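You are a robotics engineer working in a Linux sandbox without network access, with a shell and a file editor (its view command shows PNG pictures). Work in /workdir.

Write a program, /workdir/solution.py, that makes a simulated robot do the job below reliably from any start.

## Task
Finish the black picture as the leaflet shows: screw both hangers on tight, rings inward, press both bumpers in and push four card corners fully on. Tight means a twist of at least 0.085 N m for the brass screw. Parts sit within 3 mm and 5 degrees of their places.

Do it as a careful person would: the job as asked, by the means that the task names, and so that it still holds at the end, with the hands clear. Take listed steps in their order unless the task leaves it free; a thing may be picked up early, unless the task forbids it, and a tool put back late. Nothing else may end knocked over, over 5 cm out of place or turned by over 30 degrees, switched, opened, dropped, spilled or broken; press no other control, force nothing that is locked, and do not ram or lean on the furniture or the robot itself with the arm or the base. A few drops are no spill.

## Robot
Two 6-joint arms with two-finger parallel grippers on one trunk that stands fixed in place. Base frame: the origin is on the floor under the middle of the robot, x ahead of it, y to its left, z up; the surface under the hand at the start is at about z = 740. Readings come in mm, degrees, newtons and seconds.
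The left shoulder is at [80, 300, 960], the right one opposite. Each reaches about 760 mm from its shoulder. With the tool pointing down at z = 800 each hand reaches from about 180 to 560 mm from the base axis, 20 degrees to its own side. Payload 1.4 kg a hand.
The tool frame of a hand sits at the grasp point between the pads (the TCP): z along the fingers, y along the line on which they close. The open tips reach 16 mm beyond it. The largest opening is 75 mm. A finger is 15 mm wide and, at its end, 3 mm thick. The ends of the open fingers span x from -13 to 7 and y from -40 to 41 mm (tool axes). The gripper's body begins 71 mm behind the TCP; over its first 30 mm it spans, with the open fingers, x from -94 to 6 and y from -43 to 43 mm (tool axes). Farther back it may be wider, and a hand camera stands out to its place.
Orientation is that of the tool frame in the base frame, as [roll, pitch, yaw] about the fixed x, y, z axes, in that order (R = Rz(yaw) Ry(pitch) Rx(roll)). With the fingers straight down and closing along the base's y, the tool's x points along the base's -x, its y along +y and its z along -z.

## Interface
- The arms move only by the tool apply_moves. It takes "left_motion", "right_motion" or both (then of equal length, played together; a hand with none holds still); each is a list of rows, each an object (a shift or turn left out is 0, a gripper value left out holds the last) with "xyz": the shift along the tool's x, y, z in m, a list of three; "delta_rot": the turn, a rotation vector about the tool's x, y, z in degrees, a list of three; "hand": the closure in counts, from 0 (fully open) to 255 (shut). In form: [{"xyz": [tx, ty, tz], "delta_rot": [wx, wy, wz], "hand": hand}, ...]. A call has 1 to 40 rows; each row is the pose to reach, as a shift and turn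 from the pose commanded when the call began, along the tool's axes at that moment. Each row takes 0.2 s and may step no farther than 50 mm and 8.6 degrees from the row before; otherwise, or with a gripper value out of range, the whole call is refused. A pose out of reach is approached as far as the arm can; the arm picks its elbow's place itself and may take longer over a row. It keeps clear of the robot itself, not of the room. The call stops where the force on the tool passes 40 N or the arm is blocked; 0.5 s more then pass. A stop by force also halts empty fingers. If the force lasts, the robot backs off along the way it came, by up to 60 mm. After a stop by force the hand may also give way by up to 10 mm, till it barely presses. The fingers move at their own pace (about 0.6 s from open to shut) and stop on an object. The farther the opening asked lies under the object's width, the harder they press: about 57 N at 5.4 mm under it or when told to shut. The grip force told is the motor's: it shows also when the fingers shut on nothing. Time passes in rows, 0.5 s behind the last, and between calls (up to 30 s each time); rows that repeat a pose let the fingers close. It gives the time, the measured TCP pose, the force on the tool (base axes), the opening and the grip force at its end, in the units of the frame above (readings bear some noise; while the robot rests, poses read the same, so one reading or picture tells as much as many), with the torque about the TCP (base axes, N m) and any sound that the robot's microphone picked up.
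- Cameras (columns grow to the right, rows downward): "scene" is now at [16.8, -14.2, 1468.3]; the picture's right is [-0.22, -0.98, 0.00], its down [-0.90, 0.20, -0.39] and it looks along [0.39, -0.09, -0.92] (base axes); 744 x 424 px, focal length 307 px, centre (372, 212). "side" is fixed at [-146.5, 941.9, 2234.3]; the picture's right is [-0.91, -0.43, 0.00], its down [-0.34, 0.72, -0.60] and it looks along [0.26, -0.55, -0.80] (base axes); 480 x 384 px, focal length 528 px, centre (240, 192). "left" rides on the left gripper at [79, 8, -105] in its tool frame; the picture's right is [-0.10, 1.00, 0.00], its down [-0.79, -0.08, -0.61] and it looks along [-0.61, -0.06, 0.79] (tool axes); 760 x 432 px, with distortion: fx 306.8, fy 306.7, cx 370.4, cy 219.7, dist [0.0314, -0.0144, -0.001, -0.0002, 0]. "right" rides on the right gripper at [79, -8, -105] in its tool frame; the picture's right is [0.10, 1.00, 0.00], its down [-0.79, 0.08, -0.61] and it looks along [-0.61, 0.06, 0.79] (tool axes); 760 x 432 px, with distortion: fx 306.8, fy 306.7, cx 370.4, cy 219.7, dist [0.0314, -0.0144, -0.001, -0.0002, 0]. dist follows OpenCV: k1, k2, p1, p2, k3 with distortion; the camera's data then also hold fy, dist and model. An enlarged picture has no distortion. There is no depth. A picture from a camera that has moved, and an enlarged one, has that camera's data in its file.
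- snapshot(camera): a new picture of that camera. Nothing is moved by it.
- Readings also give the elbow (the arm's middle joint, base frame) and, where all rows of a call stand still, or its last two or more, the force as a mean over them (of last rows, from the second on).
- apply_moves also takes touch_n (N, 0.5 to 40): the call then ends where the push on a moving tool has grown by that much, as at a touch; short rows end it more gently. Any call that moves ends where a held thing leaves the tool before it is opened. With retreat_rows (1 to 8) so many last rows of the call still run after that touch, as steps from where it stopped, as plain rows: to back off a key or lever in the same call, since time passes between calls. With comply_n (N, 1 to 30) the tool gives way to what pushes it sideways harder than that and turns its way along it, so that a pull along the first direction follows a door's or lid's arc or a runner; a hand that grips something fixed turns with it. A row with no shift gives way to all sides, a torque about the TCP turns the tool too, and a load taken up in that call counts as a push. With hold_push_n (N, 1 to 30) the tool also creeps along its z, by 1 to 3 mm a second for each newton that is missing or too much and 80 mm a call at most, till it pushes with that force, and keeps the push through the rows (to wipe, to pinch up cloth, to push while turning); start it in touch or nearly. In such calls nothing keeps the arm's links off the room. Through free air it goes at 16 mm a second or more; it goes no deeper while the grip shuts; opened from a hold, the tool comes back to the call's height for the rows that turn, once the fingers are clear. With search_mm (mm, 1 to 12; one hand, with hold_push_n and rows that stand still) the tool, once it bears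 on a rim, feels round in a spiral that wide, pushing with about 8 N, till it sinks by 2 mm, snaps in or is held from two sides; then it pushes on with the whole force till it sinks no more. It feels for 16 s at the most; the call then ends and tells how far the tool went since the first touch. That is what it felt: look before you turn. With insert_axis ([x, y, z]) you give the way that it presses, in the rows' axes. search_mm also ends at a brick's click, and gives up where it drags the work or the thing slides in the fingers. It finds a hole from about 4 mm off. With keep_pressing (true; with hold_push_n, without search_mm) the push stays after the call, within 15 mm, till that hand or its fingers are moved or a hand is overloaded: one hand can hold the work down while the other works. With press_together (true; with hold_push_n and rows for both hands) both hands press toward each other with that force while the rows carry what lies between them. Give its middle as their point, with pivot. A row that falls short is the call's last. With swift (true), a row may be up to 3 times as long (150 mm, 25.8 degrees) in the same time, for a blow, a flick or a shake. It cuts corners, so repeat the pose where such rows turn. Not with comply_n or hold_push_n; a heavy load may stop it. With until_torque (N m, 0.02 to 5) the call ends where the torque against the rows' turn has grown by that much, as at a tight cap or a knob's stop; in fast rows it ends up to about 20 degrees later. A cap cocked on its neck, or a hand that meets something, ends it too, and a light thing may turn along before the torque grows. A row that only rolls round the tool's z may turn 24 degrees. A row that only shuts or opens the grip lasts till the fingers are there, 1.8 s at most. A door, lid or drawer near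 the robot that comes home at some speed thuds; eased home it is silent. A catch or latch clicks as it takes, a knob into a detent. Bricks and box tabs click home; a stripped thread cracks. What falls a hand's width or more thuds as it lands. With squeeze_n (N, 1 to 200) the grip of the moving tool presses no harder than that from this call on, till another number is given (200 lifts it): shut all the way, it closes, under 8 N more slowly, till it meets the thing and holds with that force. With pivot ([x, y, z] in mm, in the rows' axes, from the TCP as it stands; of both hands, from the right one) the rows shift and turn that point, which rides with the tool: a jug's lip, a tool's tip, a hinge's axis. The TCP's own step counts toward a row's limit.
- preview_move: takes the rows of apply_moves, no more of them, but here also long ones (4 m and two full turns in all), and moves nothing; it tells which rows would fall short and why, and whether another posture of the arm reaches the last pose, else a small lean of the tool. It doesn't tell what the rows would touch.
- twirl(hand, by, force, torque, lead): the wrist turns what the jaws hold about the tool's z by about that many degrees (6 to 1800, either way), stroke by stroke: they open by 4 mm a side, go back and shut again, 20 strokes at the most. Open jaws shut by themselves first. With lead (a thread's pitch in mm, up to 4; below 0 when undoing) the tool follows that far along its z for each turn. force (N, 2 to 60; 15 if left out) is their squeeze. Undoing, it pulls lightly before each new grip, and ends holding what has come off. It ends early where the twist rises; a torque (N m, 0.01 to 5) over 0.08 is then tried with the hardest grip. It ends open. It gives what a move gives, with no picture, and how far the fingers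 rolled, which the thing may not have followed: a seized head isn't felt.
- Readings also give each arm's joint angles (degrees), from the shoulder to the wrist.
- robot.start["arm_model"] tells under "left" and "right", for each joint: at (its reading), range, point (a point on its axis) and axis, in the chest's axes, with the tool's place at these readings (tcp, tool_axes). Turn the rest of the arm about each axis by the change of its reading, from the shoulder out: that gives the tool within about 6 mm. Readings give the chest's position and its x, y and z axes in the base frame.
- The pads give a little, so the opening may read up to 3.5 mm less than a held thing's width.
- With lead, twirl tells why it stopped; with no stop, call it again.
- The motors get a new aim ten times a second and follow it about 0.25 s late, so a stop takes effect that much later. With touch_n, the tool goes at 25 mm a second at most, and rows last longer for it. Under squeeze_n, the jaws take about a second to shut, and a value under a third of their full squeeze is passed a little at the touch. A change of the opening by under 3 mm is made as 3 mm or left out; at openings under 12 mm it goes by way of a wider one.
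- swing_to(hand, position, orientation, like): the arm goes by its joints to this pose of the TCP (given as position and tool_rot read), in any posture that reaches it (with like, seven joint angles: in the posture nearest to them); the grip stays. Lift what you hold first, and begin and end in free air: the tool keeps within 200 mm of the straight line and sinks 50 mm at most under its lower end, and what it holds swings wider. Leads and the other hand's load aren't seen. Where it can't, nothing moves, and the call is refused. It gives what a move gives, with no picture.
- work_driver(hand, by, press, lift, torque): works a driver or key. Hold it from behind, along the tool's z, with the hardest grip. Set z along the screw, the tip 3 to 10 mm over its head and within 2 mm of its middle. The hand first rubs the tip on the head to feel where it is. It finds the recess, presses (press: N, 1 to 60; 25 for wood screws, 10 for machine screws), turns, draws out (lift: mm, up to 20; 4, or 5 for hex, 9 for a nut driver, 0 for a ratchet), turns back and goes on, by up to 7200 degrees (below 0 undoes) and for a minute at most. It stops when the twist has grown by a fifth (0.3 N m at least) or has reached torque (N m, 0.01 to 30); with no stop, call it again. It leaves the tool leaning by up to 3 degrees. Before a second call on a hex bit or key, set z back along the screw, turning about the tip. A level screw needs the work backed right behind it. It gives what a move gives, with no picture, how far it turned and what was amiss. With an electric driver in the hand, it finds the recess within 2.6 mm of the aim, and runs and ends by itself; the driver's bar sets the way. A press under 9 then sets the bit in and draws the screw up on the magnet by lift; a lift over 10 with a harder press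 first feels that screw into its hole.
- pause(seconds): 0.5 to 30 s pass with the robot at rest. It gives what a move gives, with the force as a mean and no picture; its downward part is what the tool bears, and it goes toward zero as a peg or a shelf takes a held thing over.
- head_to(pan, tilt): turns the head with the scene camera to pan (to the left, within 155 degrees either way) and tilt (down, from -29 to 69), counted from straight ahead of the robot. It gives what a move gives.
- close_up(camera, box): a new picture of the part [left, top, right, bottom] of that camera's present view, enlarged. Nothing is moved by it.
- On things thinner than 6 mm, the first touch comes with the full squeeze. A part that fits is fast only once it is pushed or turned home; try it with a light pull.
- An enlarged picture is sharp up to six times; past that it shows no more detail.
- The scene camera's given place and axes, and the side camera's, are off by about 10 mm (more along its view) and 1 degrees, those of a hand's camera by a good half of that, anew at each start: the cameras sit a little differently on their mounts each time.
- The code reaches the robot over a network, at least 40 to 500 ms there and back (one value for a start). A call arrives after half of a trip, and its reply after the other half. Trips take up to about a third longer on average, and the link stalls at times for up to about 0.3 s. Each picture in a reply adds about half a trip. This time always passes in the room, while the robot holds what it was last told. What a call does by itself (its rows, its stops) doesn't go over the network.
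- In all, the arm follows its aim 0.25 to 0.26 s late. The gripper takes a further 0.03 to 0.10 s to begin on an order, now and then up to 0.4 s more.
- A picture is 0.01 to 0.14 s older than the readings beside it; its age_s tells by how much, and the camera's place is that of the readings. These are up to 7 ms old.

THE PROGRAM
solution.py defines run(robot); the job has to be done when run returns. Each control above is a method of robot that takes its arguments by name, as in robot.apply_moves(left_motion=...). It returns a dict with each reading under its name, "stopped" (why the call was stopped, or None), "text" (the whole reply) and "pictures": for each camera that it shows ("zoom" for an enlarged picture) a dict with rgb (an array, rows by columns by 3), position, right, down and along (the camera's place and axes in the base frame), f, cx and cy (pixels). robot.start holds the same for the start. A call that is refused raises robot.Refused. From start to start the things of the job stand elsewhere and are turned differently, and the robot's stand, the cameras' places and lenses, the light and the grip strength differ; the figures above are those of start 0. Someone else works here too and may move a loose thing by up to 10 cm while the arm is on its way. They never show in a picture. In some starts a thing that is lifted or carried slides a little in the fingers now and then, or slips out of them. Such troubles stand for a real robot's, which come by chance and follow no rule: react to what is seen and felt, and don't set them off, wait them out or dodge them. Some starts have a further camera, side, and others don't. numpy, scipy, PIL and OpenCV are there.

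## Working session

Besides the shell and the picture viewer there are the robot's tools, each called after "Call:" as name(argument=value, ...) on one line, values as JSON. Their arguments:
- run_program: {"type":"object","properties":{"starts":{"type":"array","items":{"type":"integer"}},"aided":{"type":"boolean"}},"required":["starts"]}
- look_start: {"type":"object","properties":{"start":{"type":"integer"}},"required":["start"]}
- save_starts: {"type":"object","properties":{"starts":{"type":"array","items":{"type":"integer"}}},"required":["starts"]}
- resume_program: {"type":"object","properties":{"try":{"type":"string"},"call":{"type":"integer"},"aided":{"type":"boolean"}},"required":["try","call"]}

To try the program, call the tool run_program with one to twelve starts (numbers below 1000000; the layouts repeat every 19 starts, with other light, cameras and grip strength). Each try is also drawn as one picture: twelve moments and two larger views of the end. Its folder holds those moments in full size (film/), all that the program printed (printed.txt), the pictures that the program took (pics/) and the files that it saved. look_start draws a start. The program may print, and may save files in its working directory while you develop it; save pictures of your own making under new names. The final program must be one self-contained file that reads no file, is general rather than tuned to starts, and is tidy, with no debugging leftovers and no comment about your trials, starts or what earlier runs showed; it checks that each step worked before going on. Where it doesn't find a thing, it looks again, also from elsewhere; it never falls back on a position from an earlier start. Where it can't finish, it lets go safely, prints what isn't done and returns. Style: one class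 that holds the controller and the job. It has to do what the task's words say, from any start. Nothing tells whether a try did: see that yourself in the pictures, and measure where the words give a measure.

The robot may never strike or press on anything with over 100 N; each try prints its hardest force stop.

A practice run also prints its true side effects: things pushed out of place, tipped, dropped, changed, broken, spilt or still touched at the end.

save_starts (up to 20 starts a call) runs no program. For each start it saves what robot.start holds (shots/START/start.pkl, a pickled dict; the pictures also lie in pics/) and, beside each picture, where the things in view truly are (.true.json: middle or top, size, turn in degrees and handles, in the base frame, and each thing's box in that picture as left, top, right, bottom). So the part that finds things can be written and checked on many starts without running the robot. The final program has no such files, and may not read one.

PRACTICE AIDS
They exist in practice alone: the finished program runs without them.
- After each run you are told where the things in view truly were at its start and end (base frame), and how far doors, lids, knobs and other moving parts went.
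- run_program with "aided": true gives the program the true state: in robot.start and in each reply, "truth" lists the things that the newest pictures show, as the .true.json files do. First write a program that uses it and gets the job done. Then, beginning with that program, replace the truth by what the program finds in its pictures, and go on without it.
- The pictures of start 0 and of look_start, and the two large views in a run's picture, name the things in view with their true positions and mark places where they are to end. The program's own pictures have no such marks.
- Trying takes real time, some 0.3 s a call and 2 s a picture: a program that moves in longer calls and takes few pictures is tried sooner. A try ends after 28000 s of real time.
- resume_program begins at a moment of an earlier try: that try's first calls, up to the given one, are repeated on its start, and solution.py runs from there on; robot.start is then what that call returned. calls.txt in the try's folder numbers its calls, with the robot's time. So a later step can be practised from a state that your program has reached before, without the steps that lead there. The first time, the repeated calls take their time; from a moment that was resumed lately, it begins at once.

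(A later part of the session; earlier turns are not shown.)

```bash
cd /workdir && cat src/b_shapes.py; cat dev/fake.py; cat dev/t_held.py
```

```text
# ---------------------------------------------------------------- the things

def brick(x, y, z):
    return np.array(list(itertools.product(x, y, z)), float)


def circle(radius, x=0.0, y=0.0, z=0.0, count=24):
    angles = np.arange(count) * 2 * np.pi / count
    return np.c_[x + radius * np.cos(angles), y + radius * np.sin(angles), np.full(count, float(z))]


def rectangle(half_length, half_width, x=0.0):
    """A loop of short stretches, so that it may run past a camera."""
    corners = np.c_[np.multiply((half_length, half_width), QUADRANTS) + (x, 0), np.zeros(4)]
    sides = [np.linspace(a, b, int(norm(b - a) / 15), endpoint=False) for a, b in zip(corners, np.roll(corners, -1, 0))]
    return np.roll(np.vstack(sides), 1, 0)


def lathe(*profile):
    return np.vstack([circle(radius, z=z) for radius, z in profile])


def wire(points, radius):
    """One round rod for each stretch between the points."""
    rods = []
        across = np.linalg.svd((b - a)[None])[2][1:]
        rim = circle(radius, count=10)[:, :2] @ across
        rods.append(np.vstack([a + rim, b + rim]))
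    return rods


def shape(name, pieces, pitch, loops=(), **more):
    """A thing made of convex pieces, with flat loops drawn on it.

    The pitch is the spacing of the points at which its outline is tested.
    """
    points = np.vstack(list(pieces) + [loop for loop, _ in loops])
    middle = (points.min(0) + points.max(0)) / 2
    few = points[np.unique((points @ brick(*[(-1, 0.01, 1.02)] * 3).T).argmax(0))]
    return Record(name=name, pieces=pieces, loops=loops, pitch=pitch, points=points, few=few,
                  middle=middle, radius=norm(points - middle).max(), **more)


def pinches(place, width, pad, pitches, squeeze, flips=(0, 180), play=6, worth=1.0, graze=0.0):
    """Ways to pinch a thing across the y axis of a place on it, with the pad's point there.

    The grips are the thing's poses in tool axes. Holds of less worth are for tight spots.
    Graze is how much nearer than usual the fingertips may come to what lies under them.
    """
    return [Record(grip=inverse(place @ DOWN @ turn('y', pitch) @ turn('z', flip) @ shift(*np.negative(pad))),
                   width=width, opening=width + 2 * play, squeeze=squeeze, pitch=pitch, worth=worth, graze=graze)
            for pitch in pitches for flip in flips]


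def resting(model, *turns):
    """The poses in which the thing, so turned, stands on the origin."""
    turns = np.array(turns)
    x, y, _ = carry(turns, model.middle).T
    return shift(-x, -y, -carry(turns, model.points)[..., 2].min(1)) @ turns


TABLE_Z, BOARD_Z, PICTURE_Z = 740.0, 751.0, 824.0
PICTURE_HALF, PICTURE_THICKNESS = np.array([125.0, 100.0]), 22.0
SCREW_HOLES = ((35.0, 85.0), (35.0, -85.0))
BUMPER_HOLES = ((-110.0, 30.0), (-110.0, -30.0))
SCREW_TRAVEL, CRADLE_TRAVEL = 9.45, 43.0
QUADRANTS = ((1, 1), (-1, 1), (-1, -1), (1, -1))
UPRIGHT, ROUND = np.eye(4), turn('z', np.arange(0.0, 360, 10))
ALL_ROUND, SLANTS = np.arange(-180.0, 180, 5), np.arange(-50.0, 51, 10)

# The picture's origin is in the middle of its back, with x toward its top.
PICTURE = shape('picture', [], 5, [(rectangle(123.5, 98.5), 1), (rectangle(11.2, 25.8, 53.1), 1)]
                + [(circle(2.6, *hole, count=16), -1) for hole in SCREW_HOLES + BUMPER_HOLES])
TAPED_PICTURE = shape('picture', [], 3, PICTURE.loops + [(rectangle(102.6, 77.85), 0), (rectangle(80.25, 55.95), 0)])
PICTURE_BACK = brick(np.arange(-121.0, 122), np.arange(-96.0, 97), (0,)).reshape(243, -1, 3)
# How yellow its back is: the rim, the tape, the panel and the label, as (near, far, half width, shade).
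PICTURE_PATTERN = ((-125, 125, 100, 1.0), (-105, 105, 79, 2.0), (-81, 81, 56, 0.9), (50, 72, 25, 0.0))

# Of each part: the turns that leave it alike, how far it wobbles in the fingers,
# the range of its tints, the score that marks a find, its holds, the ways in which it may rest or lean, those in which it
# waits for a new hold, and the tilts from which it drops or, at need, tumbles into these.
RING_PLANE = shift(13.6, 0, 3) @ turn('y', -56)
RING = carry(RING_PLANE, np.vstack([(0, -7, 0), (0, -9.5, 0), np.roll(circle(9.5, 10.8, count=12), 3, 0)[:7],
                                    (0, 9.5, 0), (0, 7, 0)]))
RING_HOLDS = pinches(RING_PLANE @ shift(8.5) @ turn('y', 56), 21.6, (0.5, 0, 10), ALL_ROUND, 25)
HANGER = shape('hanger', [brick((-8.4, 15.4), (-7.2, 7.2), (0, 1.55)), brick((11.5, 15.5), (-7.2, 7.2), (1.55, 4.4))]
               + wire(RING, 1.1), 1.2, [(circle(3.17, z=1.55, count=16), 0), (circle(3.17, count=16)[::-1], 0)],
               alike=UPRIGHT[None], wobble=(0.8, 0.9, 0.8, 2.5, 2.5, 4), tints=((-1, -1), (0.26, 0.42)), sure=0.6,
               tilts=turn('y', np.array([0.0, 7, 19])),
               tumbles=[turn('y', angle) for angle in (45, 62, -35, -52)] + [turn('x', angle) for angle in (35, -35)],
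               holds=RING_HOLDS + pinches(shift(-1, 0, 0.7), 14.4, (0, 0, 12), ALL_ROUND, 25))
ASKEW = (25, -25, 155, -155)
HANGER.holds += pinches(RING_PLANE @ shift(8) @ turn('y', 56), 21.6, (0, 0, 11), SLANTS, 12, ASKEW, 3.5, 0.3)
HANGER.holds += pinches(shift(-3, 0, 0.7), 14.4, (0, 0, 11), SLANTS - 60, 12, ASKEW, 5, 0.3)
for place in (RING_PLANE @ shift(17.5) @ turn('y', 90), shift(-4, 0, 0.8) @ turn('y', -90)):
    HANGER.holds += pinches(place @ turn('z', 90), 2, (0, 0, 11), SLANTS, 25, worth=0.33)
    for lean in (0, 20, -20):
        HANGER.holds += pinches(place @ shift(z=1.5) @ turn('y', lean) @ turn('z', 90), 2, (0, 0, 12.5), SLANTS[1::2], 25,
                                (0, 180) + ASKEW, 4.5, 0.25 - abs(lean) / 300)
HANGER.holds += [hold for aside in (-3, 0, 3.5) for hold in pinches(
    RING_PLANE @ shift(9) @ turn('y', 56), 21.6, (aside, 0, 12.5), SLANTS, 25, play=3, worth=0.7)]
for pad in ((-4.3, 0, 13.6), (3.6, 0, 13.6)):
    HANGER.holds += pinches(RING_PLANE @ shift(6.5) @ turn('y', 56), 21.6, pad, np.arange(-75.0, 31, 7.5), 25,
                            play=3.5, worth=0.6, graze=1.3)
    HANGER.holds += pinches(RING_PLANE @ shift(5) @ turn('y', 56), 21.6, np.subtract(pad, (0, 0, 1)), np.arange(90.0, 221, 10), 25,
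                            play=3.5, worth=0.6, graze=1)
HANGER.rests = resting(HANGER, UPRIGHT, turn('y', 60), turn('y', 210), turn('x', 80), turn('x', -80))
HANGER.leans = resting(HANGER, *turn('y', np.array([30.0, 90, 120, 150, 180, 240, 285, 330])))
HANGER.waits = HANGER.rests[:2]

SCREW = shape('screw', [lathe((1.8, 0), (2.5, 0.9), (2.5, 12)), lathe((4.5, 12), (4.5, 14.8), (3.6, 16))], 0.7,
              [(circle(radius, z=16, count=16), 0) for radius in (2.85, 3.6)], alike=ROUND, wobble=(0.6, 0.5, 0.6, 4, 4, 1),
              tints=((0, 0.6), (2, 4)), sure=0.6, tilts=[UPRIGHT], tumbles=[turn('y', 40)],
              holds=pinches(shift(z=13.4), 9, (0, 0, 11.5), ALL_ROUND, 25, (0,)))
SCREW.holds += pinches(shift(z=14.5), 9, (0, 0, 13.3), SLANTS, 25, (0,), 3, 0.6)
SCREW.holds += [hold for sign in (1, -1) for pitch in np.arange(30.0, 111, 10) for hold in pinches(
    shift(z=13.4), 9, (sign * np.interp(pitch, (55, 105), (3.6, -3.6)) - 0.5, 0, 12.7), [sign * pitch], 25, (0,), 5, 0.9)]
SCREW.holds += pinches(shift(z=6.5), 5, (0, 0, 12.5), np.arange(130.0, 231, 10), 25, (0,))
SCREW.rests = resting(SCREW, UPRIGHT, turn('y', 80), turn('y', 180), turn('y', 13))
SCREW.leans = resting(SCREW, turn('y', 50), turn('y', 115))
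SCREW.waits = SCREW.rests[:2]
SCREW_HEAD = shape('screw head', SCREW.pieces[1:], 0.7, SCREW.loops[:1])

BUMPER = shape('bumper', [lathe((1, 0), (2.4, 2.4), (2.4, 6)), lathe((7.5, 6), (7.5, 13), (5.3, 15.6))], 1,
               [(circle(5.3, z=15.6, count=16), 0)], alike=ROUND, wobble=(0.6, 0.5, 0.6, 2, 2, 1),
               tints=((-0.2, -0.3), (0.2, 0.32)), sure=0.65, tilts=turn('y', np.array([0.0, 14, -14])), tumbles=[],
               holds=pinches(shift(z=10), 15, (0, 0, 12), ALL_ROUND, 25, (0,)))
BUMPER.holds += pinches(shift(z=11.8), 15, (0, 0, 12.5), SLANTS, 25, (0,), 3.5, 0.7)
BUMPER.holds += pinches(shift(z=8.5), 15, (0, 0, 12), SLANTS + 180, 25, (0,), worth=0.9)
for pad, worth in (((-4.2, 0, 12.8), 0.5), ((3.2, 0, 12.8), 0.5), ((-4.4, 0, 14.1), 0.25)):
    BUMPER.holds += [hold for pitch in ALL_ROUND[np.sign(ALL_ROUND % 90) > 0] for hold in pinches(
        shift(z=9.8 + 2.3 * np.cos(np.radians(pitch))), 15, pad, [pitch], 25, (0,), 3.5, worth)]
BUMPER.rests = resting(BUMPER, UPRIGHT, turn('y', 90), turn('y', 180), turn('y', 43))
BUMPER.leans = resting(BUMPER, turn('y', 66), turn('y', 135))
BUMPER.waits = BUMPER.rests[:2]

# A corner stands on its mouth with its tip along z. It is held by its faces or, very gently, by a wall's ends.
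CORNER_FACE = np.array([(x, 13.55, z) for x, z in ((-34.2, 0), (-36.8, 3.6), (0, 40.3), (36.8, 3.6), (34.2, 0))])
CORNER_FACES = [CORNER_FACE, CORNER_FACE * (-1, -1, 1)]
CORNER_TIP, CORNER_DEPTH, CORNER_RUN_UP = np.array([0, 0, 40.3]), 37.8, 27.0
CORNER = shape('corner', [np.vstack(CORNER_FACES)], 2, [(face, 0) for face in CORNER_FACES],
               alike=turn('z', np.array([0.0, 180])), wobble=(1.2, 0.6, 1.2, 0.4, 1.5, 1), tints=((0.08, 0.15), (0.45, 0.58)), sure=0.7,
               tilts=[UPRIGHT] + [turn('y', way) @ turn('x', -28) @ turn('y', -way) for way in (0, 110, -110)], tumbles=[],
               holds=pinches(shift(z=31), 27, (0, 0, 11), np.arange(-50.0, 51, 10), 18, (0,))
               + pinches(shift(25, 0, 7), 27, (0, 0, 11), np.arange(80.0, 151, 10), 10)
               + [hold for wall in (45, -45) for pitch in np.arange(-40.0, 71, 5) for hold in pinches(
                   shift(z=3.55) @ turn('y', wall) @ shift(0, 2, 23) @ turn('y', -90) @ turn('x', -90),
                   52, (0, 0, np.interp(pitch, (20, 60), (4, 10))), [pitch], 9)])
CORNER.rests = resting(CORNER, turn('x', 90), UPRIGHT, turn('y', 135))
CORNER.leans = resting(CORNER, *turn('y', 15) @ turn('z', np.arange(0.0, 360, 90)) @ turn('x', 90))
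CORNER.waits = CORNER.rests[:1]
CORNER_TOP = shape('corner face', [], 2, CORNER.loops)
CORNER_LIP = shape('corner lip', [], 2, [(face[::2] * (1, 1, 0.001), 0) for face in CORNER_FACES])

PARTS_BOARD = shape('parts board', [], 8, [(rectangle(129.7, 109.6), 0)])
CORNER_BOARD = shape('corner board', [], 8, [(rectangle(119.7, 109.4), 0)])
CRADLE = shape('cradle', [brick((-139, 139), (-22, 22), (-84, -10))], 4, alike=UPRIGHT[None],
               holds=pinches(shift(-134, 0, -19), 44, (0, 0, 10), SLANTS, 200)
               + pinches(shift(-135, 0, -16), 44, (-5, 0, 10), SLANTS, 200, worth=0.9))
LEAFLET_LEAN = turn('y', 31)
LEAFLET = shape('leaflet', [carry(LEAFLET_LEAN, brick((0, 1), (-212, 212), (0, 300)))], 12)
BLOCK = shape('tool block', [brick((-35, 35), (-52.5, 52.5), (0, 70))], 4, [(circle(5, z=70, count=12), -1)])
BLOCK_HOLE = shape('hole', [], 1, [(circle(5, z=64), -1)])
DRIVER = shape('driver', [np.vstack([circle(radius, 15 * x, 15 * y, z, 12) for x, y in QUADRANTS
                                     for radius, z in ((2, 111), (6, 115), (6, 216), (2, 220))])], 4,
               alike=turn('z', np.array([0.0, 90, 180, 270])),
               holds=pinches(shift(z=172), 42, (-6, 0, -4), np.arange(-90.0, -34, 5), 200, (0,), 0))
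DRIVER.room = (-26, -24, 60), (26, 24, 222)
DRIVER.few = np.vstack([DRIVER.few, brick((0,), (0,), range(0, 100, 12)), circle(28, z=100, count=8)])
BIT = shape('bit', [lathe((0.7, 0), (2.65, 6.5), (2.65, 23.5)), lathe((3.05, 23.5), (3.05, 60))], 0.7)
FINGER_END = np.array([(6.3, 0, -6), (6.3, 0, 13.2), (4.5, 0, 15), (-5.3, 0, 15), (-24, 0, -6),
                       (5.8, 6, -6), (5.8, 2.3, 13), (4.2, 1.8, 14.7), (-5.3, 1.8, 14.7), (-22, 4, -6)])
FINGER = np.vstack([FINGER_END, brick((-70, 7), (0, 26), (-60,))])
PALM = brick((-94, 8), (-66, 66), (-100, -60))
FINGERS = shape('fingers', [(FINGER_END + (0, FULL_OPENING / 2, 0)) * (1, sign, 1) for sign in (1, -1)], 0.5)


def corner_seat(quadrant):
    """The pose of a fitted corner in the picture's axes."""
    return (shift(*PICTURE_HALF * quadrant, -PICTURE_THICKNESS / 2) @ turn('z', np.degrees(np.arctan2(*quadrant[::-1])))
            @ turn('y', 90) @ turn('z', 90) @ shift(z=-CORNER_DEPTH))


def corner_entries():
    """Poses, from its seat, in which a corner hangs partly on; and how much worse each is than straight and deep."""
    poses, costs = [], []
    for skew, aside, depth in itertools.product((0, 9, -9, 17, -17, 25, -25), (0, 8, -8, 15, -15, 19, -19), (15, 19, 23)):
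        widest = max(depth * np.tan(np.radians(45 + sign * skew)) + sign * aside for sign in (1, -1))
        if abs(aside) + depth < CORNER_DEPTH - 3 and widest < 33:
            poses.append(shift(z=CORNER_DEPTH) @ turn('y', skew) @ shift(-aside, 0, -depth))
            costs.append(0.01 * abs(skew) + 0.005 * abs(aside) + 0.03 * (23 - depth))
    return np.array(poses), np.array(costs)


import glob,json,pickle,time,sys
exec(''.join(open(f).read() for f in sorted(glob.glob('/workdir/src/[a-y]_*.py')))+open('/workdir/dev/hook.py').read())
def things(L): return list({(t['name'],tuple(t['centre'])):t for f in glob.glob(f'/workdir/shots/{L}/pics/*.true.json') for t in json.load(open(f))['things']}.values())
def fake(L):
    R=Record(start=pickle.load(open(f'/workdir/shots/{L}/start.pkl','rb')),n=0);job=PictureFitter(R);T={t['name']:t for t in things(L)}
    job.picture=shift(*FRAMES[L],824);self=job
    for a in job.arms: a.joints=a.aim=np.array([52.0*a.side,-22,112,84,0,-20*a.side]);a.calibrated=True
    self.set_box('table', shift(z=TABLE_Z), (0, -1500, -60), (1500, 1500, 0))
    self.set_box('picture', self.picture, (*-PICTURE_HALF, -PICTURE_THICKNESS), (*PICTURE_HALF, 0))
    self.set_box('cradle', self.picture, (-139, -22, -84), (139, 22, -10))
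    self.set_box('cradle across', self.picture, (-22, -114, -84), (22, 114, -10))
    d=T['electric cross screwdriver'];D=shift(*d['centre'][:2],757)@turn('z',d['yaw']+90)
    job.driver=Record(name='driver',model=DRIVER,pose=D);B=D@shift(-85,30,-6);c=T.get('corner board') or dict(centre=np.mean([t['centre'] for t in things(L) if 'protector' in t['name']],0),yaw=T['corner protector']['yaw']+90);job.boards=[B,shift(*c['centre'][:2],751)@turn('z',c['yaw']+90)]
    for m,p in zip((PARTS_BOARD,CORNER_BOARD),job.boards): self.set_box(m.name,p,m.points.min(0)-(1,1,11),m.points.max(0)+(1,1,0))
    self.set_box('rack', self.boards[0], (-21, -94, 0), (9, 79, 7))
    self.set_box('fence', self.picture, (-600, -900, -200), (800, -590, 800))
    l=T.get('hanger leaflet');LP=shift(*l['centre'][:2],740)@turn('z',l['yaw']+90)@shift(-78) if l else job.picture@shift(240,0,-84)
    self.set_box('leaflet', LP @ LEAFLET_LEAN, (-4, -220, 0), (60, 220, 308))
    self.set_box('block', D@shift(z=-6), BLOCK.points.min(0), BLOCK.points.max(0))
    self.set_box('driver', D, (-26, -24, 60), (26, 24, 222))
    true_parts(job,L)
    return job
def loadpic(f):
    p=json.load(open(f[:-4]+'.json'));p['rgb']=cv2.imread(f)[:,:,::-1].copy();return p
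def offline(d,which=0):
    S=sorted(glob.glob(f'/workdir/runs/{d}/state_*.pkl'),key=lambda f:int(f.split('_')[-1][:-4]))
    job=PictureFitter.__new__(PictureFitter);job.robot=Record(n=0,clock=0);job.__dict__.update(pickle.load(open(S[which] if which<=0 else f'/workdir/runs/{d}/state_{which}.pkl','rb')))
    M={m.name:m for m in globals().values() if isinstance(m,Record) and hasattr(m,'pieces')}
    for p in job.parts+[job.driver]+getattr(job,'slots',[]):
        if hasattr(p,'model'): p.model=M[p.model.name]
    for a in job.arms: a.__dict__.setdefault('pressing',np.zeros(6));a.rest=np.array([52.0*a.side,-22,112,84,0,-20*a.side])
    job.snags=[];job.setbacks=0
    V=pickle.load(open(f'/workdir/runs/{d}/views.pkl','rb'))
    F=sorted(glob.glob(f"/workdir/runs/{d}/pics/*.png"),key=lambda f:int(f.split('/')[-1].split('_')[0]))[-len(V):]
    def get(i):
        v=view_of(loadpic(F[i]),V[i]['pose'].copy());v.info=V[i];v.index=1000+i;T=V[i]['tool']
        if T is not None:
            hide(v,[carry(T,p) for p in [(FINGER+(0,V[i]['opening']/2,0))*(1,s,1) for s in (1,-1)]+[PALM]],2)
            a=[a for a in job.arms if a.name==V[i]['arm']][0];a.joints=job.joints_for(a,T)
        return v
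    get.n=len(V);return job,get
def tile(ims,cols,out='/tmp/m.png'):
    h=max(i.shape[0] for i in ims);w=max(i.shape[1] for i in ims);M=np.zeros((h*((len(ims)+cols-1)//cols),w*cols,3),np.uint8)
    for k,i in enumerate(ims): M[k//cols*h:k//cols*h+i.shape[0],k%cols*w:k%cols*w+i.shape[1]]=i
    cv2.imwrite(out,M[:,:,::-1])
exec(open('dev/fake.py').read())
for d,ii in [('053_start141',(163,164,168,237)),('049_start90',(68,187,138)),('052_start114',(170,)),('052_start117',(40,216,291)),('053_start151',(76,)),('049_start94',(83,)),('052_start116',(255,))]:
    job,get=offline(d,0);V=pickle.load(open(f'runs/{d}/views.pkl','rb'))
    for l in open(f'runs/{d}/out.txt'):
        w=l.split()
        if w and w[0]=='held' and int(w[-1]) in ii:
            i=int(w[-1]);print(d,l.strip())
            v=get(i);name,P,_=V[i]['fits'][0];arm=[a for a in job.arms if a.name==V[i]['arm']][0]
            cam=inverse(V[i]['tool'])@V[i]['pose'];job.camera=lambda a:cam;job.look_at=lambda *a:v;job.holding=lambda a:True
            arm.held=Record(model={m.name:m for m in KINDS.values()}[name]);arm.grip=cam@P;arm.opening=V[i]['opening'];t=time.time()
            try: job.see_held(arm)
            except RuntimeError as e: print(e)
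```

```bash
cd /workdir && ./lg 055_start149 279 330 all | cut -c1-200; cat dev/crop.py; python3 dev/crop.py 4 1 400 055_start149 164 165 166 167 168 171 176 178 244 256 268 273
```

```text
279:STEP fit_bumper left bumper # 343 538.5
280:move left bumper right 15 0.0 1.18 # 343 538.5
first left bumper [-0.4 -0.2 -0.1 -0.7 0.5 1.1] 0.79 v 164
see left bumper [0.3 -0.5 -0.4 0 0 0.7] 0.69 1.0 v 165
see left bumper [0.2 -0.2 0.8 0.1 -0.5 1.3] 0.65 1.0 v 166
pinch 0.7 1 w 14.4 [0.5 -0.1 -1.6 0.2 -0.2 0]
held [1.8 3.1 -0.6 -19.7 7.4 -1.8] 0.32 SLID 0.49 0.72 14.4 v 167
held [0 -0.1 0 -0.2 -0.1 0] 0.43 0.43 0.72 14.4 v 168
picture [0.9 0.9 0.5 -0.1 0.1 -0.1] 0.73 0.75 v 169
swoop [2.8 -0.8 0.8] # 356
picture [0.3 1.3 0.6 0 0 -0.1] 0.76 0.7 v 170
swoop [1.4 -1.1 -0.7] # 358
held [-1.4 0.5 -0.6 -2.5 -9.8 0.2] 0.43 SLID 0.58 0.77 15.2 v 171
picture [0.3 1.5 0.7 -0.1 0 -0.1] 0.76 0.7 v 172
gauge [1.4 0.3 -0.1]
picture [0.3 1.5 0.7 -0.1 0 -0.1] 0.76 0.7 v 173
swoop [1.2 -0.7 4.3] # 362
picture [0.1 1.1 0.3 -0.2 0.1 -0.1] 0.7 0.69 v 174
swoop [0.4 -0.8 2.4] # 364
picture [0.1 1.4 0.6 -0.1 0.1 0] 0.69 0.69 v 175
swoop [0.7 -0.7 -1.4] # 366
held [-0.1 0.1 0 -0.8 -0.3 0] 0.61 0.61 0.77 15.2 v 176
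picture [0.4 1.6 0.4 -0.1 0.1 0] 0.69 0.68 v 177
tried [0.4 -0.7 -1.2] [-0.1 -1.2 -0.2] TRUE [0.5 -0.9 5.2] yaw 85.0 tilt 2
held [0 0 0 0.1 -0.1 0] 0.61 0.61 0.77 15.2 v 178
picture [0.1 1.4 0.3 -0.1 0.1 0] 0.71 0.69 v 179
rubbed [-0.4 -0.4 -0.1] 0 TRUE [0.5 0.1 5.2] yaw 85.0 tilt 2
held [0.1 0.1 -0.1 -0.4 0.2 0] 0.6 0.6 0.77 15.2 v 180
picture [0.5 1.4 0.3 -0.1 0.1 -0.1] 0.7 0.68 v 181
rubbed [0 0.3 -0.1] 2 TRUE [0.4 1.1 5.2] yaw 85.0 tilt 2
held [0.1 0 0 0.2 0.2 -0.1] 0.61 0.61 0.77 15.2 v 182
picture [0.3 1.3 0.4 0 0.1 -0.1] 0.69 0.68 v 183
rubbed [0.2 -0.5 -0.1] 3.5 TRUE [0.5 0.1 5.2] yaw 85.0 tilt 2
picture [0.2 0.8 0.8 -0.2 0.1 0] 0.7 0.7 v 184
swoop [0.8 0.3 -1.6] # 380
held [0 0 0 -0.1 0 -0.1] 0.6 0.6 0.77 15.2 v 185
picture [0.3 1.6 0.4 -0.1 0.1 0] 0.69 0.69 v 186
tried [0.8 0.2 -1.1] [0.2 -0.2 -0.1] TRUE [0.5 0.1 5.2] yaw 85.0 tilt 1
held [0.1 0 -0.1 -0.2 0.2 -0.1] 0.61 0.61 0.77 15.2 v 187
picture [-0.4 2.1 0.4 -0.1 0.1 0.1] 0.71 0.69 v 188
rubbed [0.2 0.4 0.3] 0 TRUE [0.4 1.1 5.2] yaw 85.0 tilt 1
held [0.1 0 -0.1 -0.1 -0.1 0] 0.61 0.61 0.77 15.2 v 189
picture [0.3 1.7 0.2 0 0.1 -0.1] 0.71 0.69 v 190
rubbed [-0.5 0.3 0] 2 TRUE [0.4 1.1 5.2] yaw 85.0 tilt 1
held [0 0 -0.1 0 -0.2 0] 0.59 0.59 0.77 15.2 v 191
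picture [0.5 1.3 0.6 -0.1 0.1 -0.1] 0.71 0.69 v 192
rubbed [0.2 0.3 0] 3.5 TRUE [0.4 1.1 5.2] yaw 84.0 tilt 1
picture [0.1 1.1 0.9 -0.2 0.1 0] 0.7 0.7 v 193
swoop [0.6 -1 1.9] # 394
picture [0.2 0.8 0.4 -0.2 0.2 -0.1] 0.69 0.68 v 194
swoop [1.4 0.1 -0.9] # 396
held [0.1 -0.1 -0.1 0.2 0.2 -0.1] 0.64 0.64 0.77 15.2 v 195
import sys;sys.argv,A=sys.argv[:1],sys.argv[1:]
exec(open('/workdir/show.py').read().split("if __name__")[0])
ims=[];cols=int(A[0]);sc=float(A[1]);w=int(A[2])
for a in A[3:]:
    if '_' in a: d='runs/'+a;continue
    im=render(d,int(a.rstrip('r')),sc,a.endswith('r'));H,W=im.shape[:2];im=im[:,max(0,W//2-w//2):W//2+w//2].copy();cv2.putText(im,a,(2,24),0,.45,(0,255,255),1,cv2.LINE_AA);ims.append(im)
tile(ims,cols,'/tmp/m.png')
```

View /tmp/m.png

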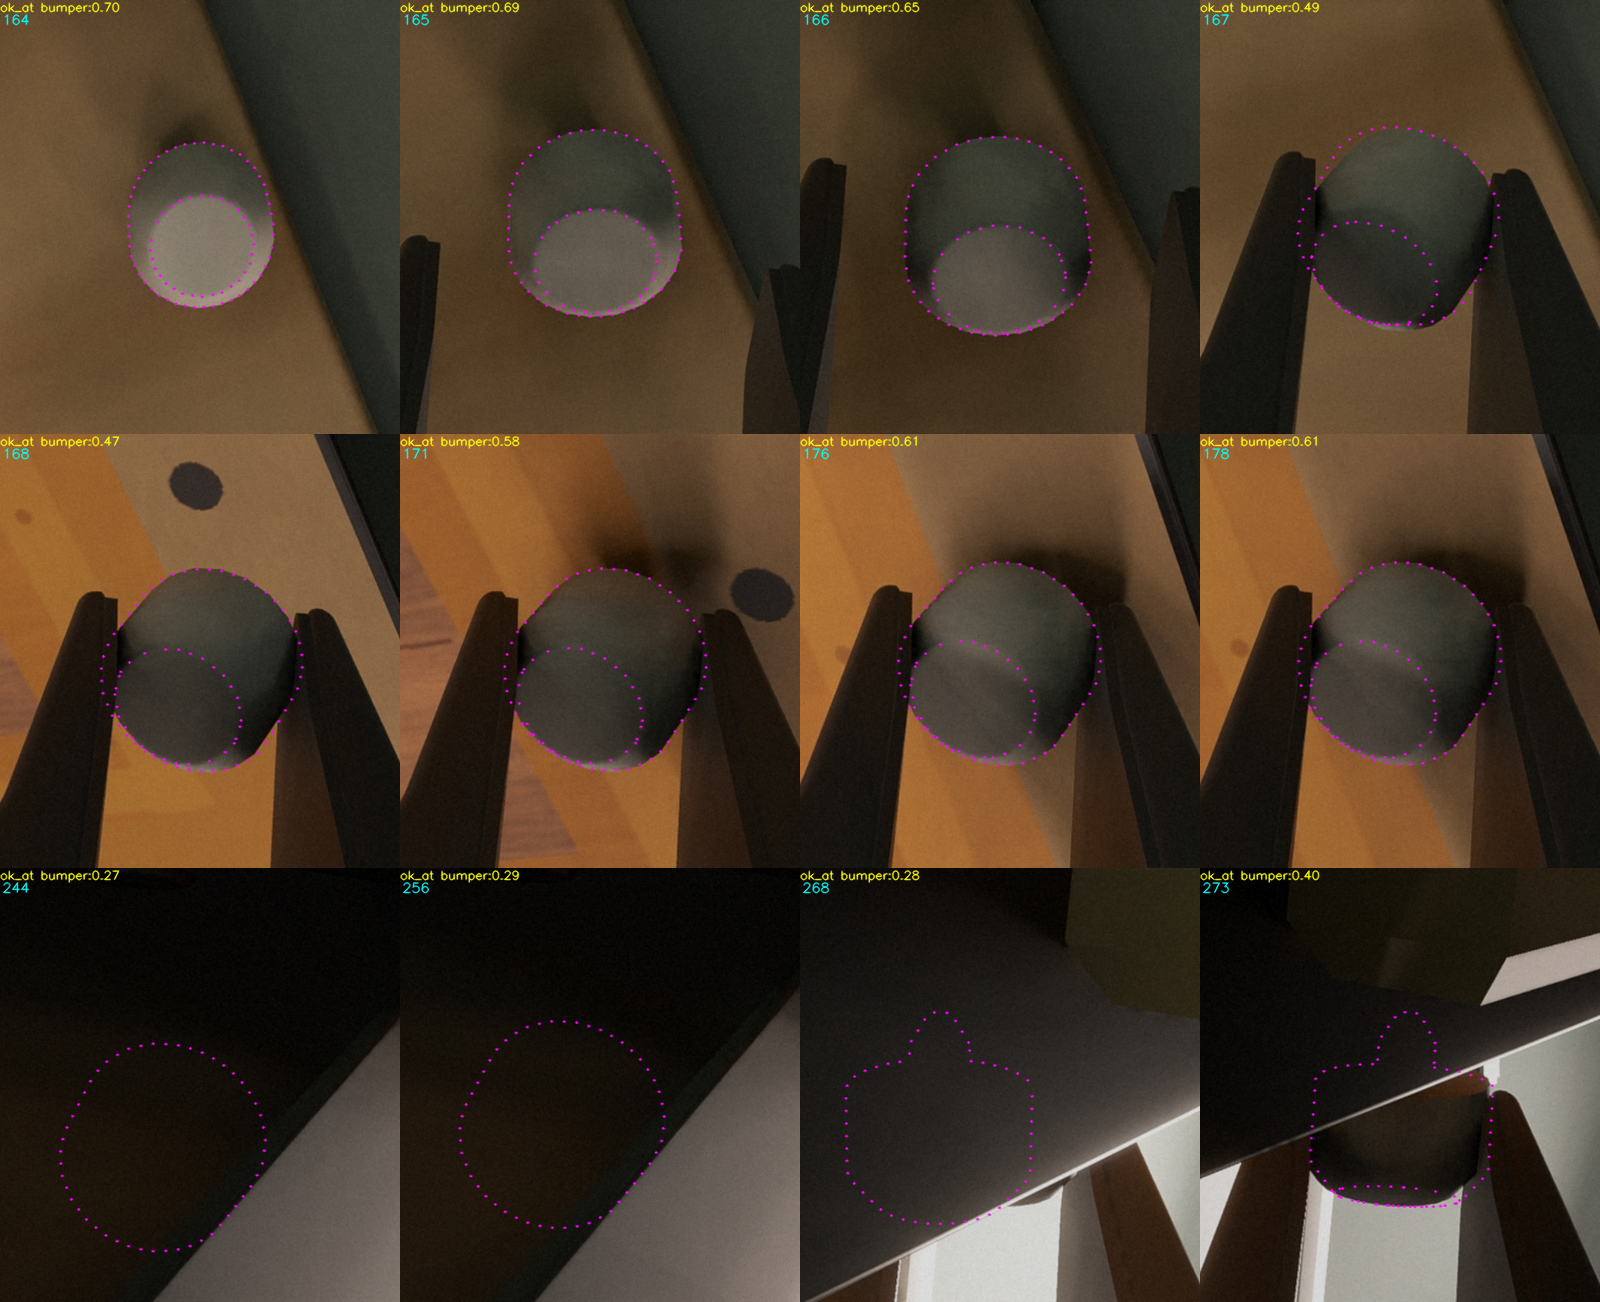

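```bash
cd /workdir && cat src/g_plan.py src/l_whole.py
```

```text
    # ------------------------------------------------------------ choosing a hold

    def ease(self, arm, tools, opening, ignore=()):
        """How well the arm can take each tool pose: below 0 not at all, from about 1 on with room to spare."""
        joints = self.joints_for(arm, tools)
        least = np.minimum(self.limit_margin(joints) - 2, (joints[:, 2] - 24) * 0.6) / 12
        valid = least > -0.15
        least[valid] = np.minimum(least[valid], self.clearance(arm, joints[valid], opening, ignore, fine=True) / 10)
        strain = 0.08 * (joints[:, 4] / 70)**2 + 0.04 * (joints[:, 5] / 120)**2 + 0.15 * (1 + tools[:, 2, 2])
        strain += 0.15 * (1 + tools[:, 2, :3] @ arm.mount[:3, 2])**2
        return np.minimum(least, 1 + 0.1 * np.clip(least, 0, 2.5) - strain)

    @staticmethod
    def backed(tools, distance):
        """The tool poses drawn back from the work, upward and along the fingers."""
        way = unit((0, 0, 1) - 0.6 * tools[..., :3, 2])
        way = unit(way - (way * tools[..., :3, 1]).sum(-1, keepdims=True) * tools[..., :3, 1])
        return shift(*np.moveaxis(way * distance, -1, 0)) @ tools

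    def hold_ease(self, arm, part, poses, holds, alike=None):
        """For each pose of the part and each hold, the best ease and its tool pose."""
        grips, openings, worth, graze = (np.array([getattr(hold, key) for hold in holds])
                                         for key in ('grip', 'opening', 'worth', 'graze'))
        poses = np.reshape(poses, (-1, 1, 1, 4, 4))
        tools = poses @ (part.model.alike if alike is None else alike) @ inverse(grips)[:, None]
        ease = np.full(tools.shape[:3], -1.0)
        for opening in np.unique(openings):
            some = (openings[:, None] == opening) & (tools[..., 2, 2] < -0.2)
            ease[some] = self.ease(arm, (shift(z=graze)[:, None] @ tools)[some], opening, (part.name,))
            some &= ease > 0
            ease[some] = np.minimum(ease[some], self.ease(arm, self.backed(tools[some], 25), opening, (part.name,)))
        if part.model is CORNER and abs(poses[0, 0, 0, 2, 3] - PICTURE_Z + PICTURE_THICKNESS / 2) < 3:
            run_ups = (poses @ shift(z=CORNER_RUN_UP) @ inverse(poses) @ tools)[ease > 0]
            ease[ease > 0] = np.minimum(ease[ease > 0], (self.limit_margin(self.joints_for(arm, run_ups)) - 2) / 8)
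        if part.model is not DRIVER:
            ease *= np.interp(tools[..., 2, :3] @ arm.mount[:3, 2], (-0.3, 0), (1, 0.4))
        for snag in self.snags:
            ease *= 1 - 0.6 * np.exp(-np.square((tools - snag) / (0.6, 0.6, 0.6, 15)).sum((-2, -1)))
        return ease.max(2) * worth, np.take_along_axis(tools, ease.argmax(2)[..., None, None, None], 2)[:, :, 0]

    def best_moves(self, part, anchors, costs, poses, holds=None):
        """For each of the poses, the best way to carry the part between it and one of the anchor poses."""
        moves, holds = [Record(merit=-1.0)] * len(poses), holds or part.model.holds
        for arm in self.arms:
            ease, anchor_tools = self.hold_ease(arm, part, anchors, holds)
            ease = np.minimum(ease, 1.3) * (1 - np.reshape(costs, (-1, 1)))
            usable = np.flatnonzero(ease.max(0) > 0.01)
            if len(usable) == 0:
                continue
            far_ease, tools = self.hold_ease(arm, part, poses, [holds[k] for k in usable])
            merit = np.minimum(ease.max(0)[usable], far_ease) * 0.8 + (ease.max(0)[usable] + far_ease) * 0.1
            merit[far_ease < 0.01] = -1
            merit *= 1 - min(0.5, 0.2 * self.setbacks) * self.random.random(merit.shape)
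            for index, best in enumerate(merit.argmax(1)):
                if merit[index, best] > max(0, moves[index].merit):
                    anchor = ease[:, usable[best]].argmax()
                    moves[index] = Record(merit=merit[index, best], arm=arm, hold=holds[usable[best]],
                                          poses=(anchors[anchor], poses[index]),
                                          tools=(anchor_tools[anchor, usable[best]], tools[index, best]))
        return moves

    def free_places(self, part, rest):
        """Poses in which the part could wait on the picture's back, so resting."""
        model, yaws = part.model, np.arange(0.0, 360, 20)
        reach = PICTURE_HALF - max(20, 0.62 * model.radius)
        spots = [(-1, 0), (-0.4, 0), (0.3, 0), (-0.5, 1), (-0.5, -1), (-1, 1), (-1, -1), (1, 1), (1, -1)]
        if len(model.alike) > 4:
            spots, yaws = spots[1:5], yaws[::2] if abs(rest[2, 2]) < 0.99 else yaws[:1]
        poses = np.vstack([self.picture @ shift(*reach * spot) @ turn('z', yaws) @ rest for spot in spots])
        body = carry(poses, ((model.few[:, None] + model.few) / 2).reshape(-1, 3))
        room = [self.box_distance(box, body).min(1) for box in self.obstacles((part.name, *self.boxes))]
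        return poses[np.min(room, 0) > 9] if room else poses

    def set_downs(self, part, places, tilts):
        """Moves that leave the part at one of the places, let go with one of the tilts; each with the place's index."""
        model = part.model
        for tilt, height in itertools.product(tilts, (0, 4) if model is HANGER else (0,)):
            drops = places @ shift(*model.middle) @ tilt @ shift(*-model.middle)
            drops = shift(z=PICTURE_Z + height - carry(drops, model.points)[..., 2].min(1)) @ drops
            topples = model is HANGER and places[0, 2, 2] > 0.99 and (height or tilt[2, 2] < 0.99)
            grace = 0.2 if topples else 1 if np.allclose(tilt, UPRIGHT) and not height else 0.8
            for index, move in enumerate(self.best_moves(part, [part.pose], [0], drops)):
                if move.merit > 0:
                    move.rest, move.grace = places[index], grace
                    yield index, move

    def next_move(self, part, goals, costs):
        """The move that takes the part to one of the goal poses or, where no hold serves both, toward it."""
        firm = [hold for hold in part.model.holds if hold.width > 3]
        direct = self.best_moves(part, goals, costs, [part.pose], firm)[0]
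        if direct.merit > 0:
            direct.poses, direct.tools, direct.rest = direct.poses[::-1], direct.tools[::-1], None
        if direct.merit > (0.45 if part.relays < 2 else 0):
            return direct
        choices, merit = [(direct.merit + 0.3 * np.sign(direct.merit), direct)], operator.itemgetter(0)
        waits = [places for places in (self.free_places(part, rest) for rest in part.model.waits) if len(places)]
        for places in waits:
            onward = np.array([move.merit for move in self.best_moves(part, goals, costs, places, firm)])
            best = np.argsort(-onward)[:min(30, (onward > 0).sum())]
            choices += [(min(move.merit, onward[best[index]]) * move.grace, move)
                        for index, move in (self.set_downs(part, places[best], part.model.tilts) if len(best) else ())]
        if part.pose[2, 3] > PICTURE_Z - 10:
            waits = [places for places in waits if places[0, 2, :3] @ part.pose[2, :3] < 0.9 or max(choices, key=merit)[0] <= 0]
        for tilts, enough, worth in ((part.model.tilts, 0.3, 0.25), (part.model.tumbles, 0.01, 0.1)):
            for places in waits if max(choices, key=merit)[0] < enough else ():
                nearest = np.argsort(norm(carry(inverse(self.picture) @ places, part.model.middle) - (-50, 0, 0)))[:18]
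                choices += [(worth * move.merit * move.grace, move) for _, move in self.set_downs(part, places[nearest], tilts)]
        return max(choices, key=merit)[1]

    # ------------------------------------------------------------ the whole job

    def review(self, part, guess=None):
        """Checks with the scene camera that the part is where it is taken or guessed to be, and places it anew."""
        if self.hangs(part):
            return self.check_seat(part)
        model, pose = part.model, part.pose if guess is None else guess
        middle, poses = carry(pose, model.middle), [pose]
        view = self.mask_parts(self.mask_room(self.look_at(None, middle, model.radius + 10)), part)
        if model is SCREW and norm((pose - self.picture @ part.seat)[:2, 3]) < 2.5:
            model, poses = SCREW_HEAD, self.picture @ part.seat @ shift(z=-np.linspace(0, SCREW_TRAVEL, 7))
        reach, turns = (0.4 * model.radius, np.arange(-30.0, 31, 6)) if len(poses) == 1 else (0.8, (0.0,))
        fit = max((self.refit(view, model, start, reach, ON_LEVEL, turns) for start in poses),
                  key=lambda fit: fit.score - 0.1 * norm((fit.pose - poses[0])[:2, 3]))
        print('   review', part.name, gap(fit.pose, pose), round(fit.score, 2), round(fit.seen, 2), 'v', view.index)  # DEV
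        if fit.seen > 0.45:
            part.pose, part.hint = fit.pose if fit.score > 0.5 else None, middle

    def put_back(self, arm):
        """Empties the hand: what it holds goes back to where it came from, unless it may be in its hole."""
        part = arm.held
        if not self.holding(arm):
            part.pose, part.hint, arm.held, arm.weight = None, carry(self.tool(arm), (0, 0, 10)), None, 0.0
            self.set_jaws(arm, arm.hold.width + 12)
            return
        if part is self.driver:
            self.stow_driver(arm)
            return
        pose, seat = self.tool(arm) @ arm.grip, self.picture @ part.seat
        away = (pose - seat)[:3, 3]
        if part.model is CORNER and norm(away) < 60 and away[2] < 15:
            way = unit(pose[:3, 2] * (1, 1, 0))
            self.glide(arm, shift(*way * max(0, (carry(seat, CORNER_TIP) - pose[:3, 3]) @ way + 8)) @ self.tool(arm), stride=4)
        if part.model is CORNER or norm(away[:2]) > 3 or away[2] > 3:
            if norm((arm.source - self.tool(arm))[:3, 3]) > 15:
                self.approach(arm, [self.backed(arm.source, 25), self.backed(arm.source, 40)])
                self.swoop(arm, arm.source, arm.grip[:3, 3], 7, 1)
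            self.glide(arm, shift(z=0.5) @ arm.source, stride=3, learn=0)
        self.let_go(arm, None)

    def recover(self):
        """Puts back what is held, clears the view and finds again what the hands were near."""
        hands = np.array([self.tool(arm)[:3, 3] for arm in self.arms])
        for arm in self.arms:
            if arm.held:
                self.put_back(arm)
        for arm in self.arms:
            if not self.park(arm):
                self.glide(arm, self.backed(self.tool(arm), 30))
                self.park(arm)
        self.require(self.track_picture(5) or self.track_picture(120), 'the picture is not seen to lie level')
        for part in self.parts:
            seat = carry(self.picture @ part.seat, part.model.middle)
            if part.pose is not None and not part.tight and norm(hands - part.pose[:3, 3]).min() < 110:
                self.review(part)
            if part.model is CORNER and (part.pose is None or part.pose[2, 3] < PICTURE_Z - 30 and norm(hands - seat).min() < 110):
                self.check_seat(part)
            elif part.pose is None and norm(part.hint - seat) < 35:
                self.review(part, self.picture @ part.seat)
        if any(part.pose is None for part in self.parts):
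            for place in self.litter()[:3]:
                self.examine(place, self.parts, 0.17 + 0.1 * min(self.let_down_at(place), 1))
        for part in self.parts:
            missed = norm(hands - part.hint).min() < 15 and part.hint[2] < self.level_under(part.hint[None])[0] + 35
            if part.pose is None and (missed or self.let_down_at(part.hint)):
                self.examine(part.hint, [part], 0.15)
        lost = [part for part in self.parts if part.pose is None]
        for group in ([part for part in lost if (part.model is CORNER) == large] for large in (False, True)):
            if group:
                self.scan(group, by_hand=True)

    def give_up(self, arm):
        """Lowers what the hand holds till it bears on something, and lets it go."""
        tool = self.tool(arm)
        drop = carry(tool @ arm.grip, arm.held.model.few)[:, 2].min() - TABLE_Z
        way = self.joints_for(arm, shift(z=np.linspace(0, -drop, 9)) @ tool)
        self.send(arm, self.rows_along(arm, way, 5), touch_n=3)
        self.let_go(arm, None)

    def attempt(self, step, part, tries=6):
        """Does the step, over again if it goes wrong."""
        for _ in range(tries):
            try:
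                if self.upset or part.pose is None:
                    self.recover()
                self.upset, self.setbacks = False, part.setbacks
                print('STEP', step.__name__, part.name, '#', self.robot.n, self.robot.clock)  # DEV
                return step(part)
            except Exception as trouble:
                print(f'{part.name}: {trouble}')
                if not isinstance(trouble, RuntimeError): traceback.print_exc(file=sys.stdout)  # DEV
                trouble_seen(self)  # DEV
                self.upset = True
                part.setbacks += 1

    def list_parts(self):
        """The parts that the leaflet asks for, each with its seat in the picture's axes."""
        seats = [(HANGER, shift(*hole) @ turn('z', -90 * np.sign(hole[1]))) for hole in SCREW_HOLES]
        seats += [(SCREW, shift(*hole, -1)) for hole in SCREW_HOLES] + [(BUMPER, shift(*hole, -6)) for hole in BUMPER_HOLES]
        seats += [(CORNER, corner_seat(quadrant)) for quadrant in sorted(QUADRANTS, reverse=True)]
        for model, seat in seats:
            row = ('upper ' if seat[0, 3] > 0 else 'lower ') * (model is CORNER)
            self.parts.append(Record(name=f'{row}{"left" if seat[1, 3] > 0 else "right"} {model.name}', model=model, seat=seat,
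                                     pose=None, hint=self.boards[model is CORNER][:3, 3], setbacks=0, relays=0, tight=False))
        for hanger, screw in zip(self.kind(HANGER), self.kind(SCREW)):
            screw.hanger = hanger

    def kind(self, *models):
        return [part for part in self.parts if part.model in models]

    def done(self, part):
        return part.tight if part.model in (SCREW, BUMPER) else self.sits(part, 3, 5)

    def clear_view(self):
        for arm in self.arms:
            self.require(not arm.held and self.park(arm), 'the hands are not clear')

    def inspect(self, part):
        """Looks at the fitted part once more, with the hands clear."""
        self.require(part.pose is not None, f'no {part.model.name} is found')
        self.clear_view()
        self.track_picture(5)
        self.review(part)

    def prepare(self):
        """Finds everything, learns the arms' faults and gets the picture within reach."""
        self.require(self.survey(), 'the picture, the boards and the driver are not all found')
        self.list_parts()
        self.scan(self.kind(HANGER, SCREW, BUMPER))
        self.scan(self.kind(CORNER))
        for arm in self.arms[::-1]:
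            self.require(self.calibrate(arm), f"the {arm.name} hand's camera does not find the picture")
        checkpoint(self)  # DEV
        self.attempt(self.draw_picture, Record(name='cradle', model=CRADLE, pose=self.picture, setbacks=0), 3)
        for arm in self.arms:
            self.park(arm)
        self.bare = self.back_shades()[0]

    def run(self):
        try:
            self.prepare()
        except (RuntimeError, self.robot.Refused) as trouble:
            print(f'Nothing is done: {trouble}.')
            return
        for _ in range(2):
            for step, model in ((self.mount_hanger, SCREW), (self.tighten, SCREW),
                                (self.fit_bumper, BUMPER), (self.fit_corner, CORNER)):
                for part in self.kind(model):
                    if skipped(self, step, part): continue  # DEV
                    if not self.done(part):
                        self.attempt(step, part)
                self.upset = self.upset or any(arm.held for arm in self.arms)
            for part in self.kind(HANGER, CORNER):
                self.attempt(self.inspect, part, 2)
            undone = [part.name for part in self.parts if not self.done(part)]
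            undone += [f'putting back the {arm.held.name}' for arm in self.arms if arm.held]
            if not undone:
                print('The picture is finished.')
                return
            if STAGES != 'msbc': break  # DEV
        for arm in self.arms:
            if arm.held:
                self.give_up(arm)
            self.park(arm)
        print('Not done:', ', '.join(undone))
```

```bash
cd /workdir && ./lg 055_start149 594 643 | cut -c1-200; echo ======; ./lg 055_start145 245 300 | cut -c1-200; ./lg 055_start145 365 420 | cut -c1-200
```

```text
594:move right bumper right 15 50.0 0.64 relay # 763 1292.8
601:move right bumper right 15 0.0 1.11 # 784 1348.3
INJECT drop right bumper [317.9 -61.7 880]
right bumper: injected drop
SEAT lower right corner [0.6 0.6 0.1 1] False v 370 TRUE [17.3 329.3 -59] yaw -178.0 tilt 90
examine [315.4 -62.8 831.3] [('bumper', np.float64(1.0), np.float64(0.79)), ('bumper', np.float64(1.0), np.float64(0.79)), ('bumper', np.float64(1.0), np.float64(0.79)), ('bumper', np.float6
614:STEP fit_bumper right bumper # 803 1381.8
615:move right bumper right 15 -5.0 1.1 # 803 1381.8
held [0 0.1 0 0 0.2 0] 0.47 0.47 0.72 14.1 v 377
swoop [3 1.9 4.9] # 817
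swoop [-1.2 -3.2 -0.8] # 819
held [0 0.1 -0.1 0 -0.2 0] 0.47 0.47 0.75 14.4 v 380
gauge [-1.1 -3.3 -0.4]
swoop [-1 -1.8 2.1] # 823
swoop [2.5 0.5 3.8] # 825
swoop [0.4 -0.7 -3.1] # 827
tried [0 -0.3 -3.1] [-0.4 -1 -2.1] TRUE [-0.5 -0.9 3.2] yaw 141.0 tilt 7
press right bumper right 45.0 0.0 # 832 1423.1
OFFSET right bumper [-0.1 -0.2 1.5 -0.2 -0.1 0] TRUE [-0.5 -0.9 1.2] yaw 142.0 tilt 0
>> #839 heard: snap
643:STEP fit_corner upper left corner # 841 1435.7
======
247:move left bumper right 15 -50.0 0.34 # 307 544.7
INJECT drop left bumper [351.2 -130.1 880]
left bumper: injected drop
SEAT lower right corner [0.6 0.6 0.1 1] False v 149 TRUE [29.2 334.5 -59] yaw 174.0 tilt 90
examine [341.2 -123.4 831.1] [('bumper', np.float64(-0.0), np.float64(0.8)), ('bumper', np.float64(-0.0), np.float64(0.8)), ('bumper', np.float64(-0.0), np.float64(0.8)), ('bumper', np.float
261:STEP fit_bumper left bumper # 328 596.5
262:move left bumper right 15 -50.0 0.29 # 328 596.5
swoop [0.7 -0.8 2.2] # 342
swoop [1.3 0.2 -0.1] # 344
gauge [2.6 3.9 -1]
swoop [-0.1 -0.6 3.2] # 348
swoop [0.6 -0.4 3.8] # 350
swoop [2.5 1.6 -0.1] # 352
held [0.2 -0.1 0.6 0.1 2.2 0.1] 0.37 SLID 0.54 0.67 13.4 v 164
tried [3.1 3.2 -0.1] [2.9 2.2 0] TRUE [4.3 8.2 6.2] yaw 63.0 tilt 1
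rubbed [0.3 -0.5 0] 0 TRUE [1.4 5.1 6.2] yaw 62.0 tilt 1
rubbed [-0.4 -1.7 0] 2 TRUE [1.4 4.1 6.2] yaw 62.0 tilt 1
rubbed [-0.8 -1.5 0] 3.5 TRUE [0.4 5.1 6.2] yaw 62.0 tilt 1
swoop [2.3 0.5 -0.8] # 366
picture [6.8 -0.3 -0.1 0 0 0.1] 0.25 1.0 v 174
tried [0.8 0.3 -1] [-2.1 -8.9 0] TRUE [2.4 5.1 6.2] yaw 61.0 tilt 3
picture [5.6 -3.8 0.5 0 0.1 0.1] 0.23 1.0 v 176
rubbed [-0.1 -1.2 0] 0 TRUE [1.4 6.1 6.2] yaw 58.0 tilt 1
rubbed [-1.1 -1.6 0] 2 TRUE [0.4 5.1 6.2] yaw 58.0 tilt 1
rubbed [-0.8 -0.7 0] 3.5 TRUE [1.4 6.1 6.2] yaw 58.0 tilt 1
left bumper: the bumper's stem does not go in
SEAT lower left corner [0.6 0.6 0.1 1] False v 222 TRUE [29.2 183 -59] yaw 174.0 tilt 90
examine [341.6 -124.4 831.1] [('bumper', np.float64(0.0), np.float64(0.77)), ('bumper', np.float64(0.0), np.float64(0.77)), ('bumper', np.float64(0.0), np.float64(0.77)), ('bumper', np.float
378:STEP fit_bumper left bumper # 453 817.0
379:move left bumper right 15 -50.0 0.3 # 453 817.0
swoop [-0.3 -1.1 -0.1] # 468
swoop [1.3 -0.7 -0.9] # 470
gauge [0.8 -1.7 -0.5]
swoop [0.6 -0.8 3.4] # 474
swoop [0.7 -0.3 3.2] # 476
swoop [1.9 1 0] # 478
tried [2.2 2.3 -0.2] [1.8 0.7 0] TRUE [3.4 5.1 6.2] yaw 58.0 tilt 1
rubbed [1.4 -0.8 0] 0 TRUE [2.4 4.1 6.2] yaw 58.0 tilt 1
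picture [2.4 -0.1 -0.2 0 0 0] 0.39 0.44 v 242
rubbed [-2.1 -4.4 -2.7] 2 TRUE [-0.5 0.1 3.2] yaw 57.0 tilt 0
press left bumper right 90.0 0.0 # 489 888.7
OFFSET left bumper [0 -0.2 1.4 0.5 0.3 0] TRUE [-0.5 0.1 1.2] yaw 57.0 tilt 0
>> #496 heard: snap
413:STEP fit_bumper right bumper # 498 904.4
414:move right bumper right 15 0.0 1.18 # 498 904.4
```

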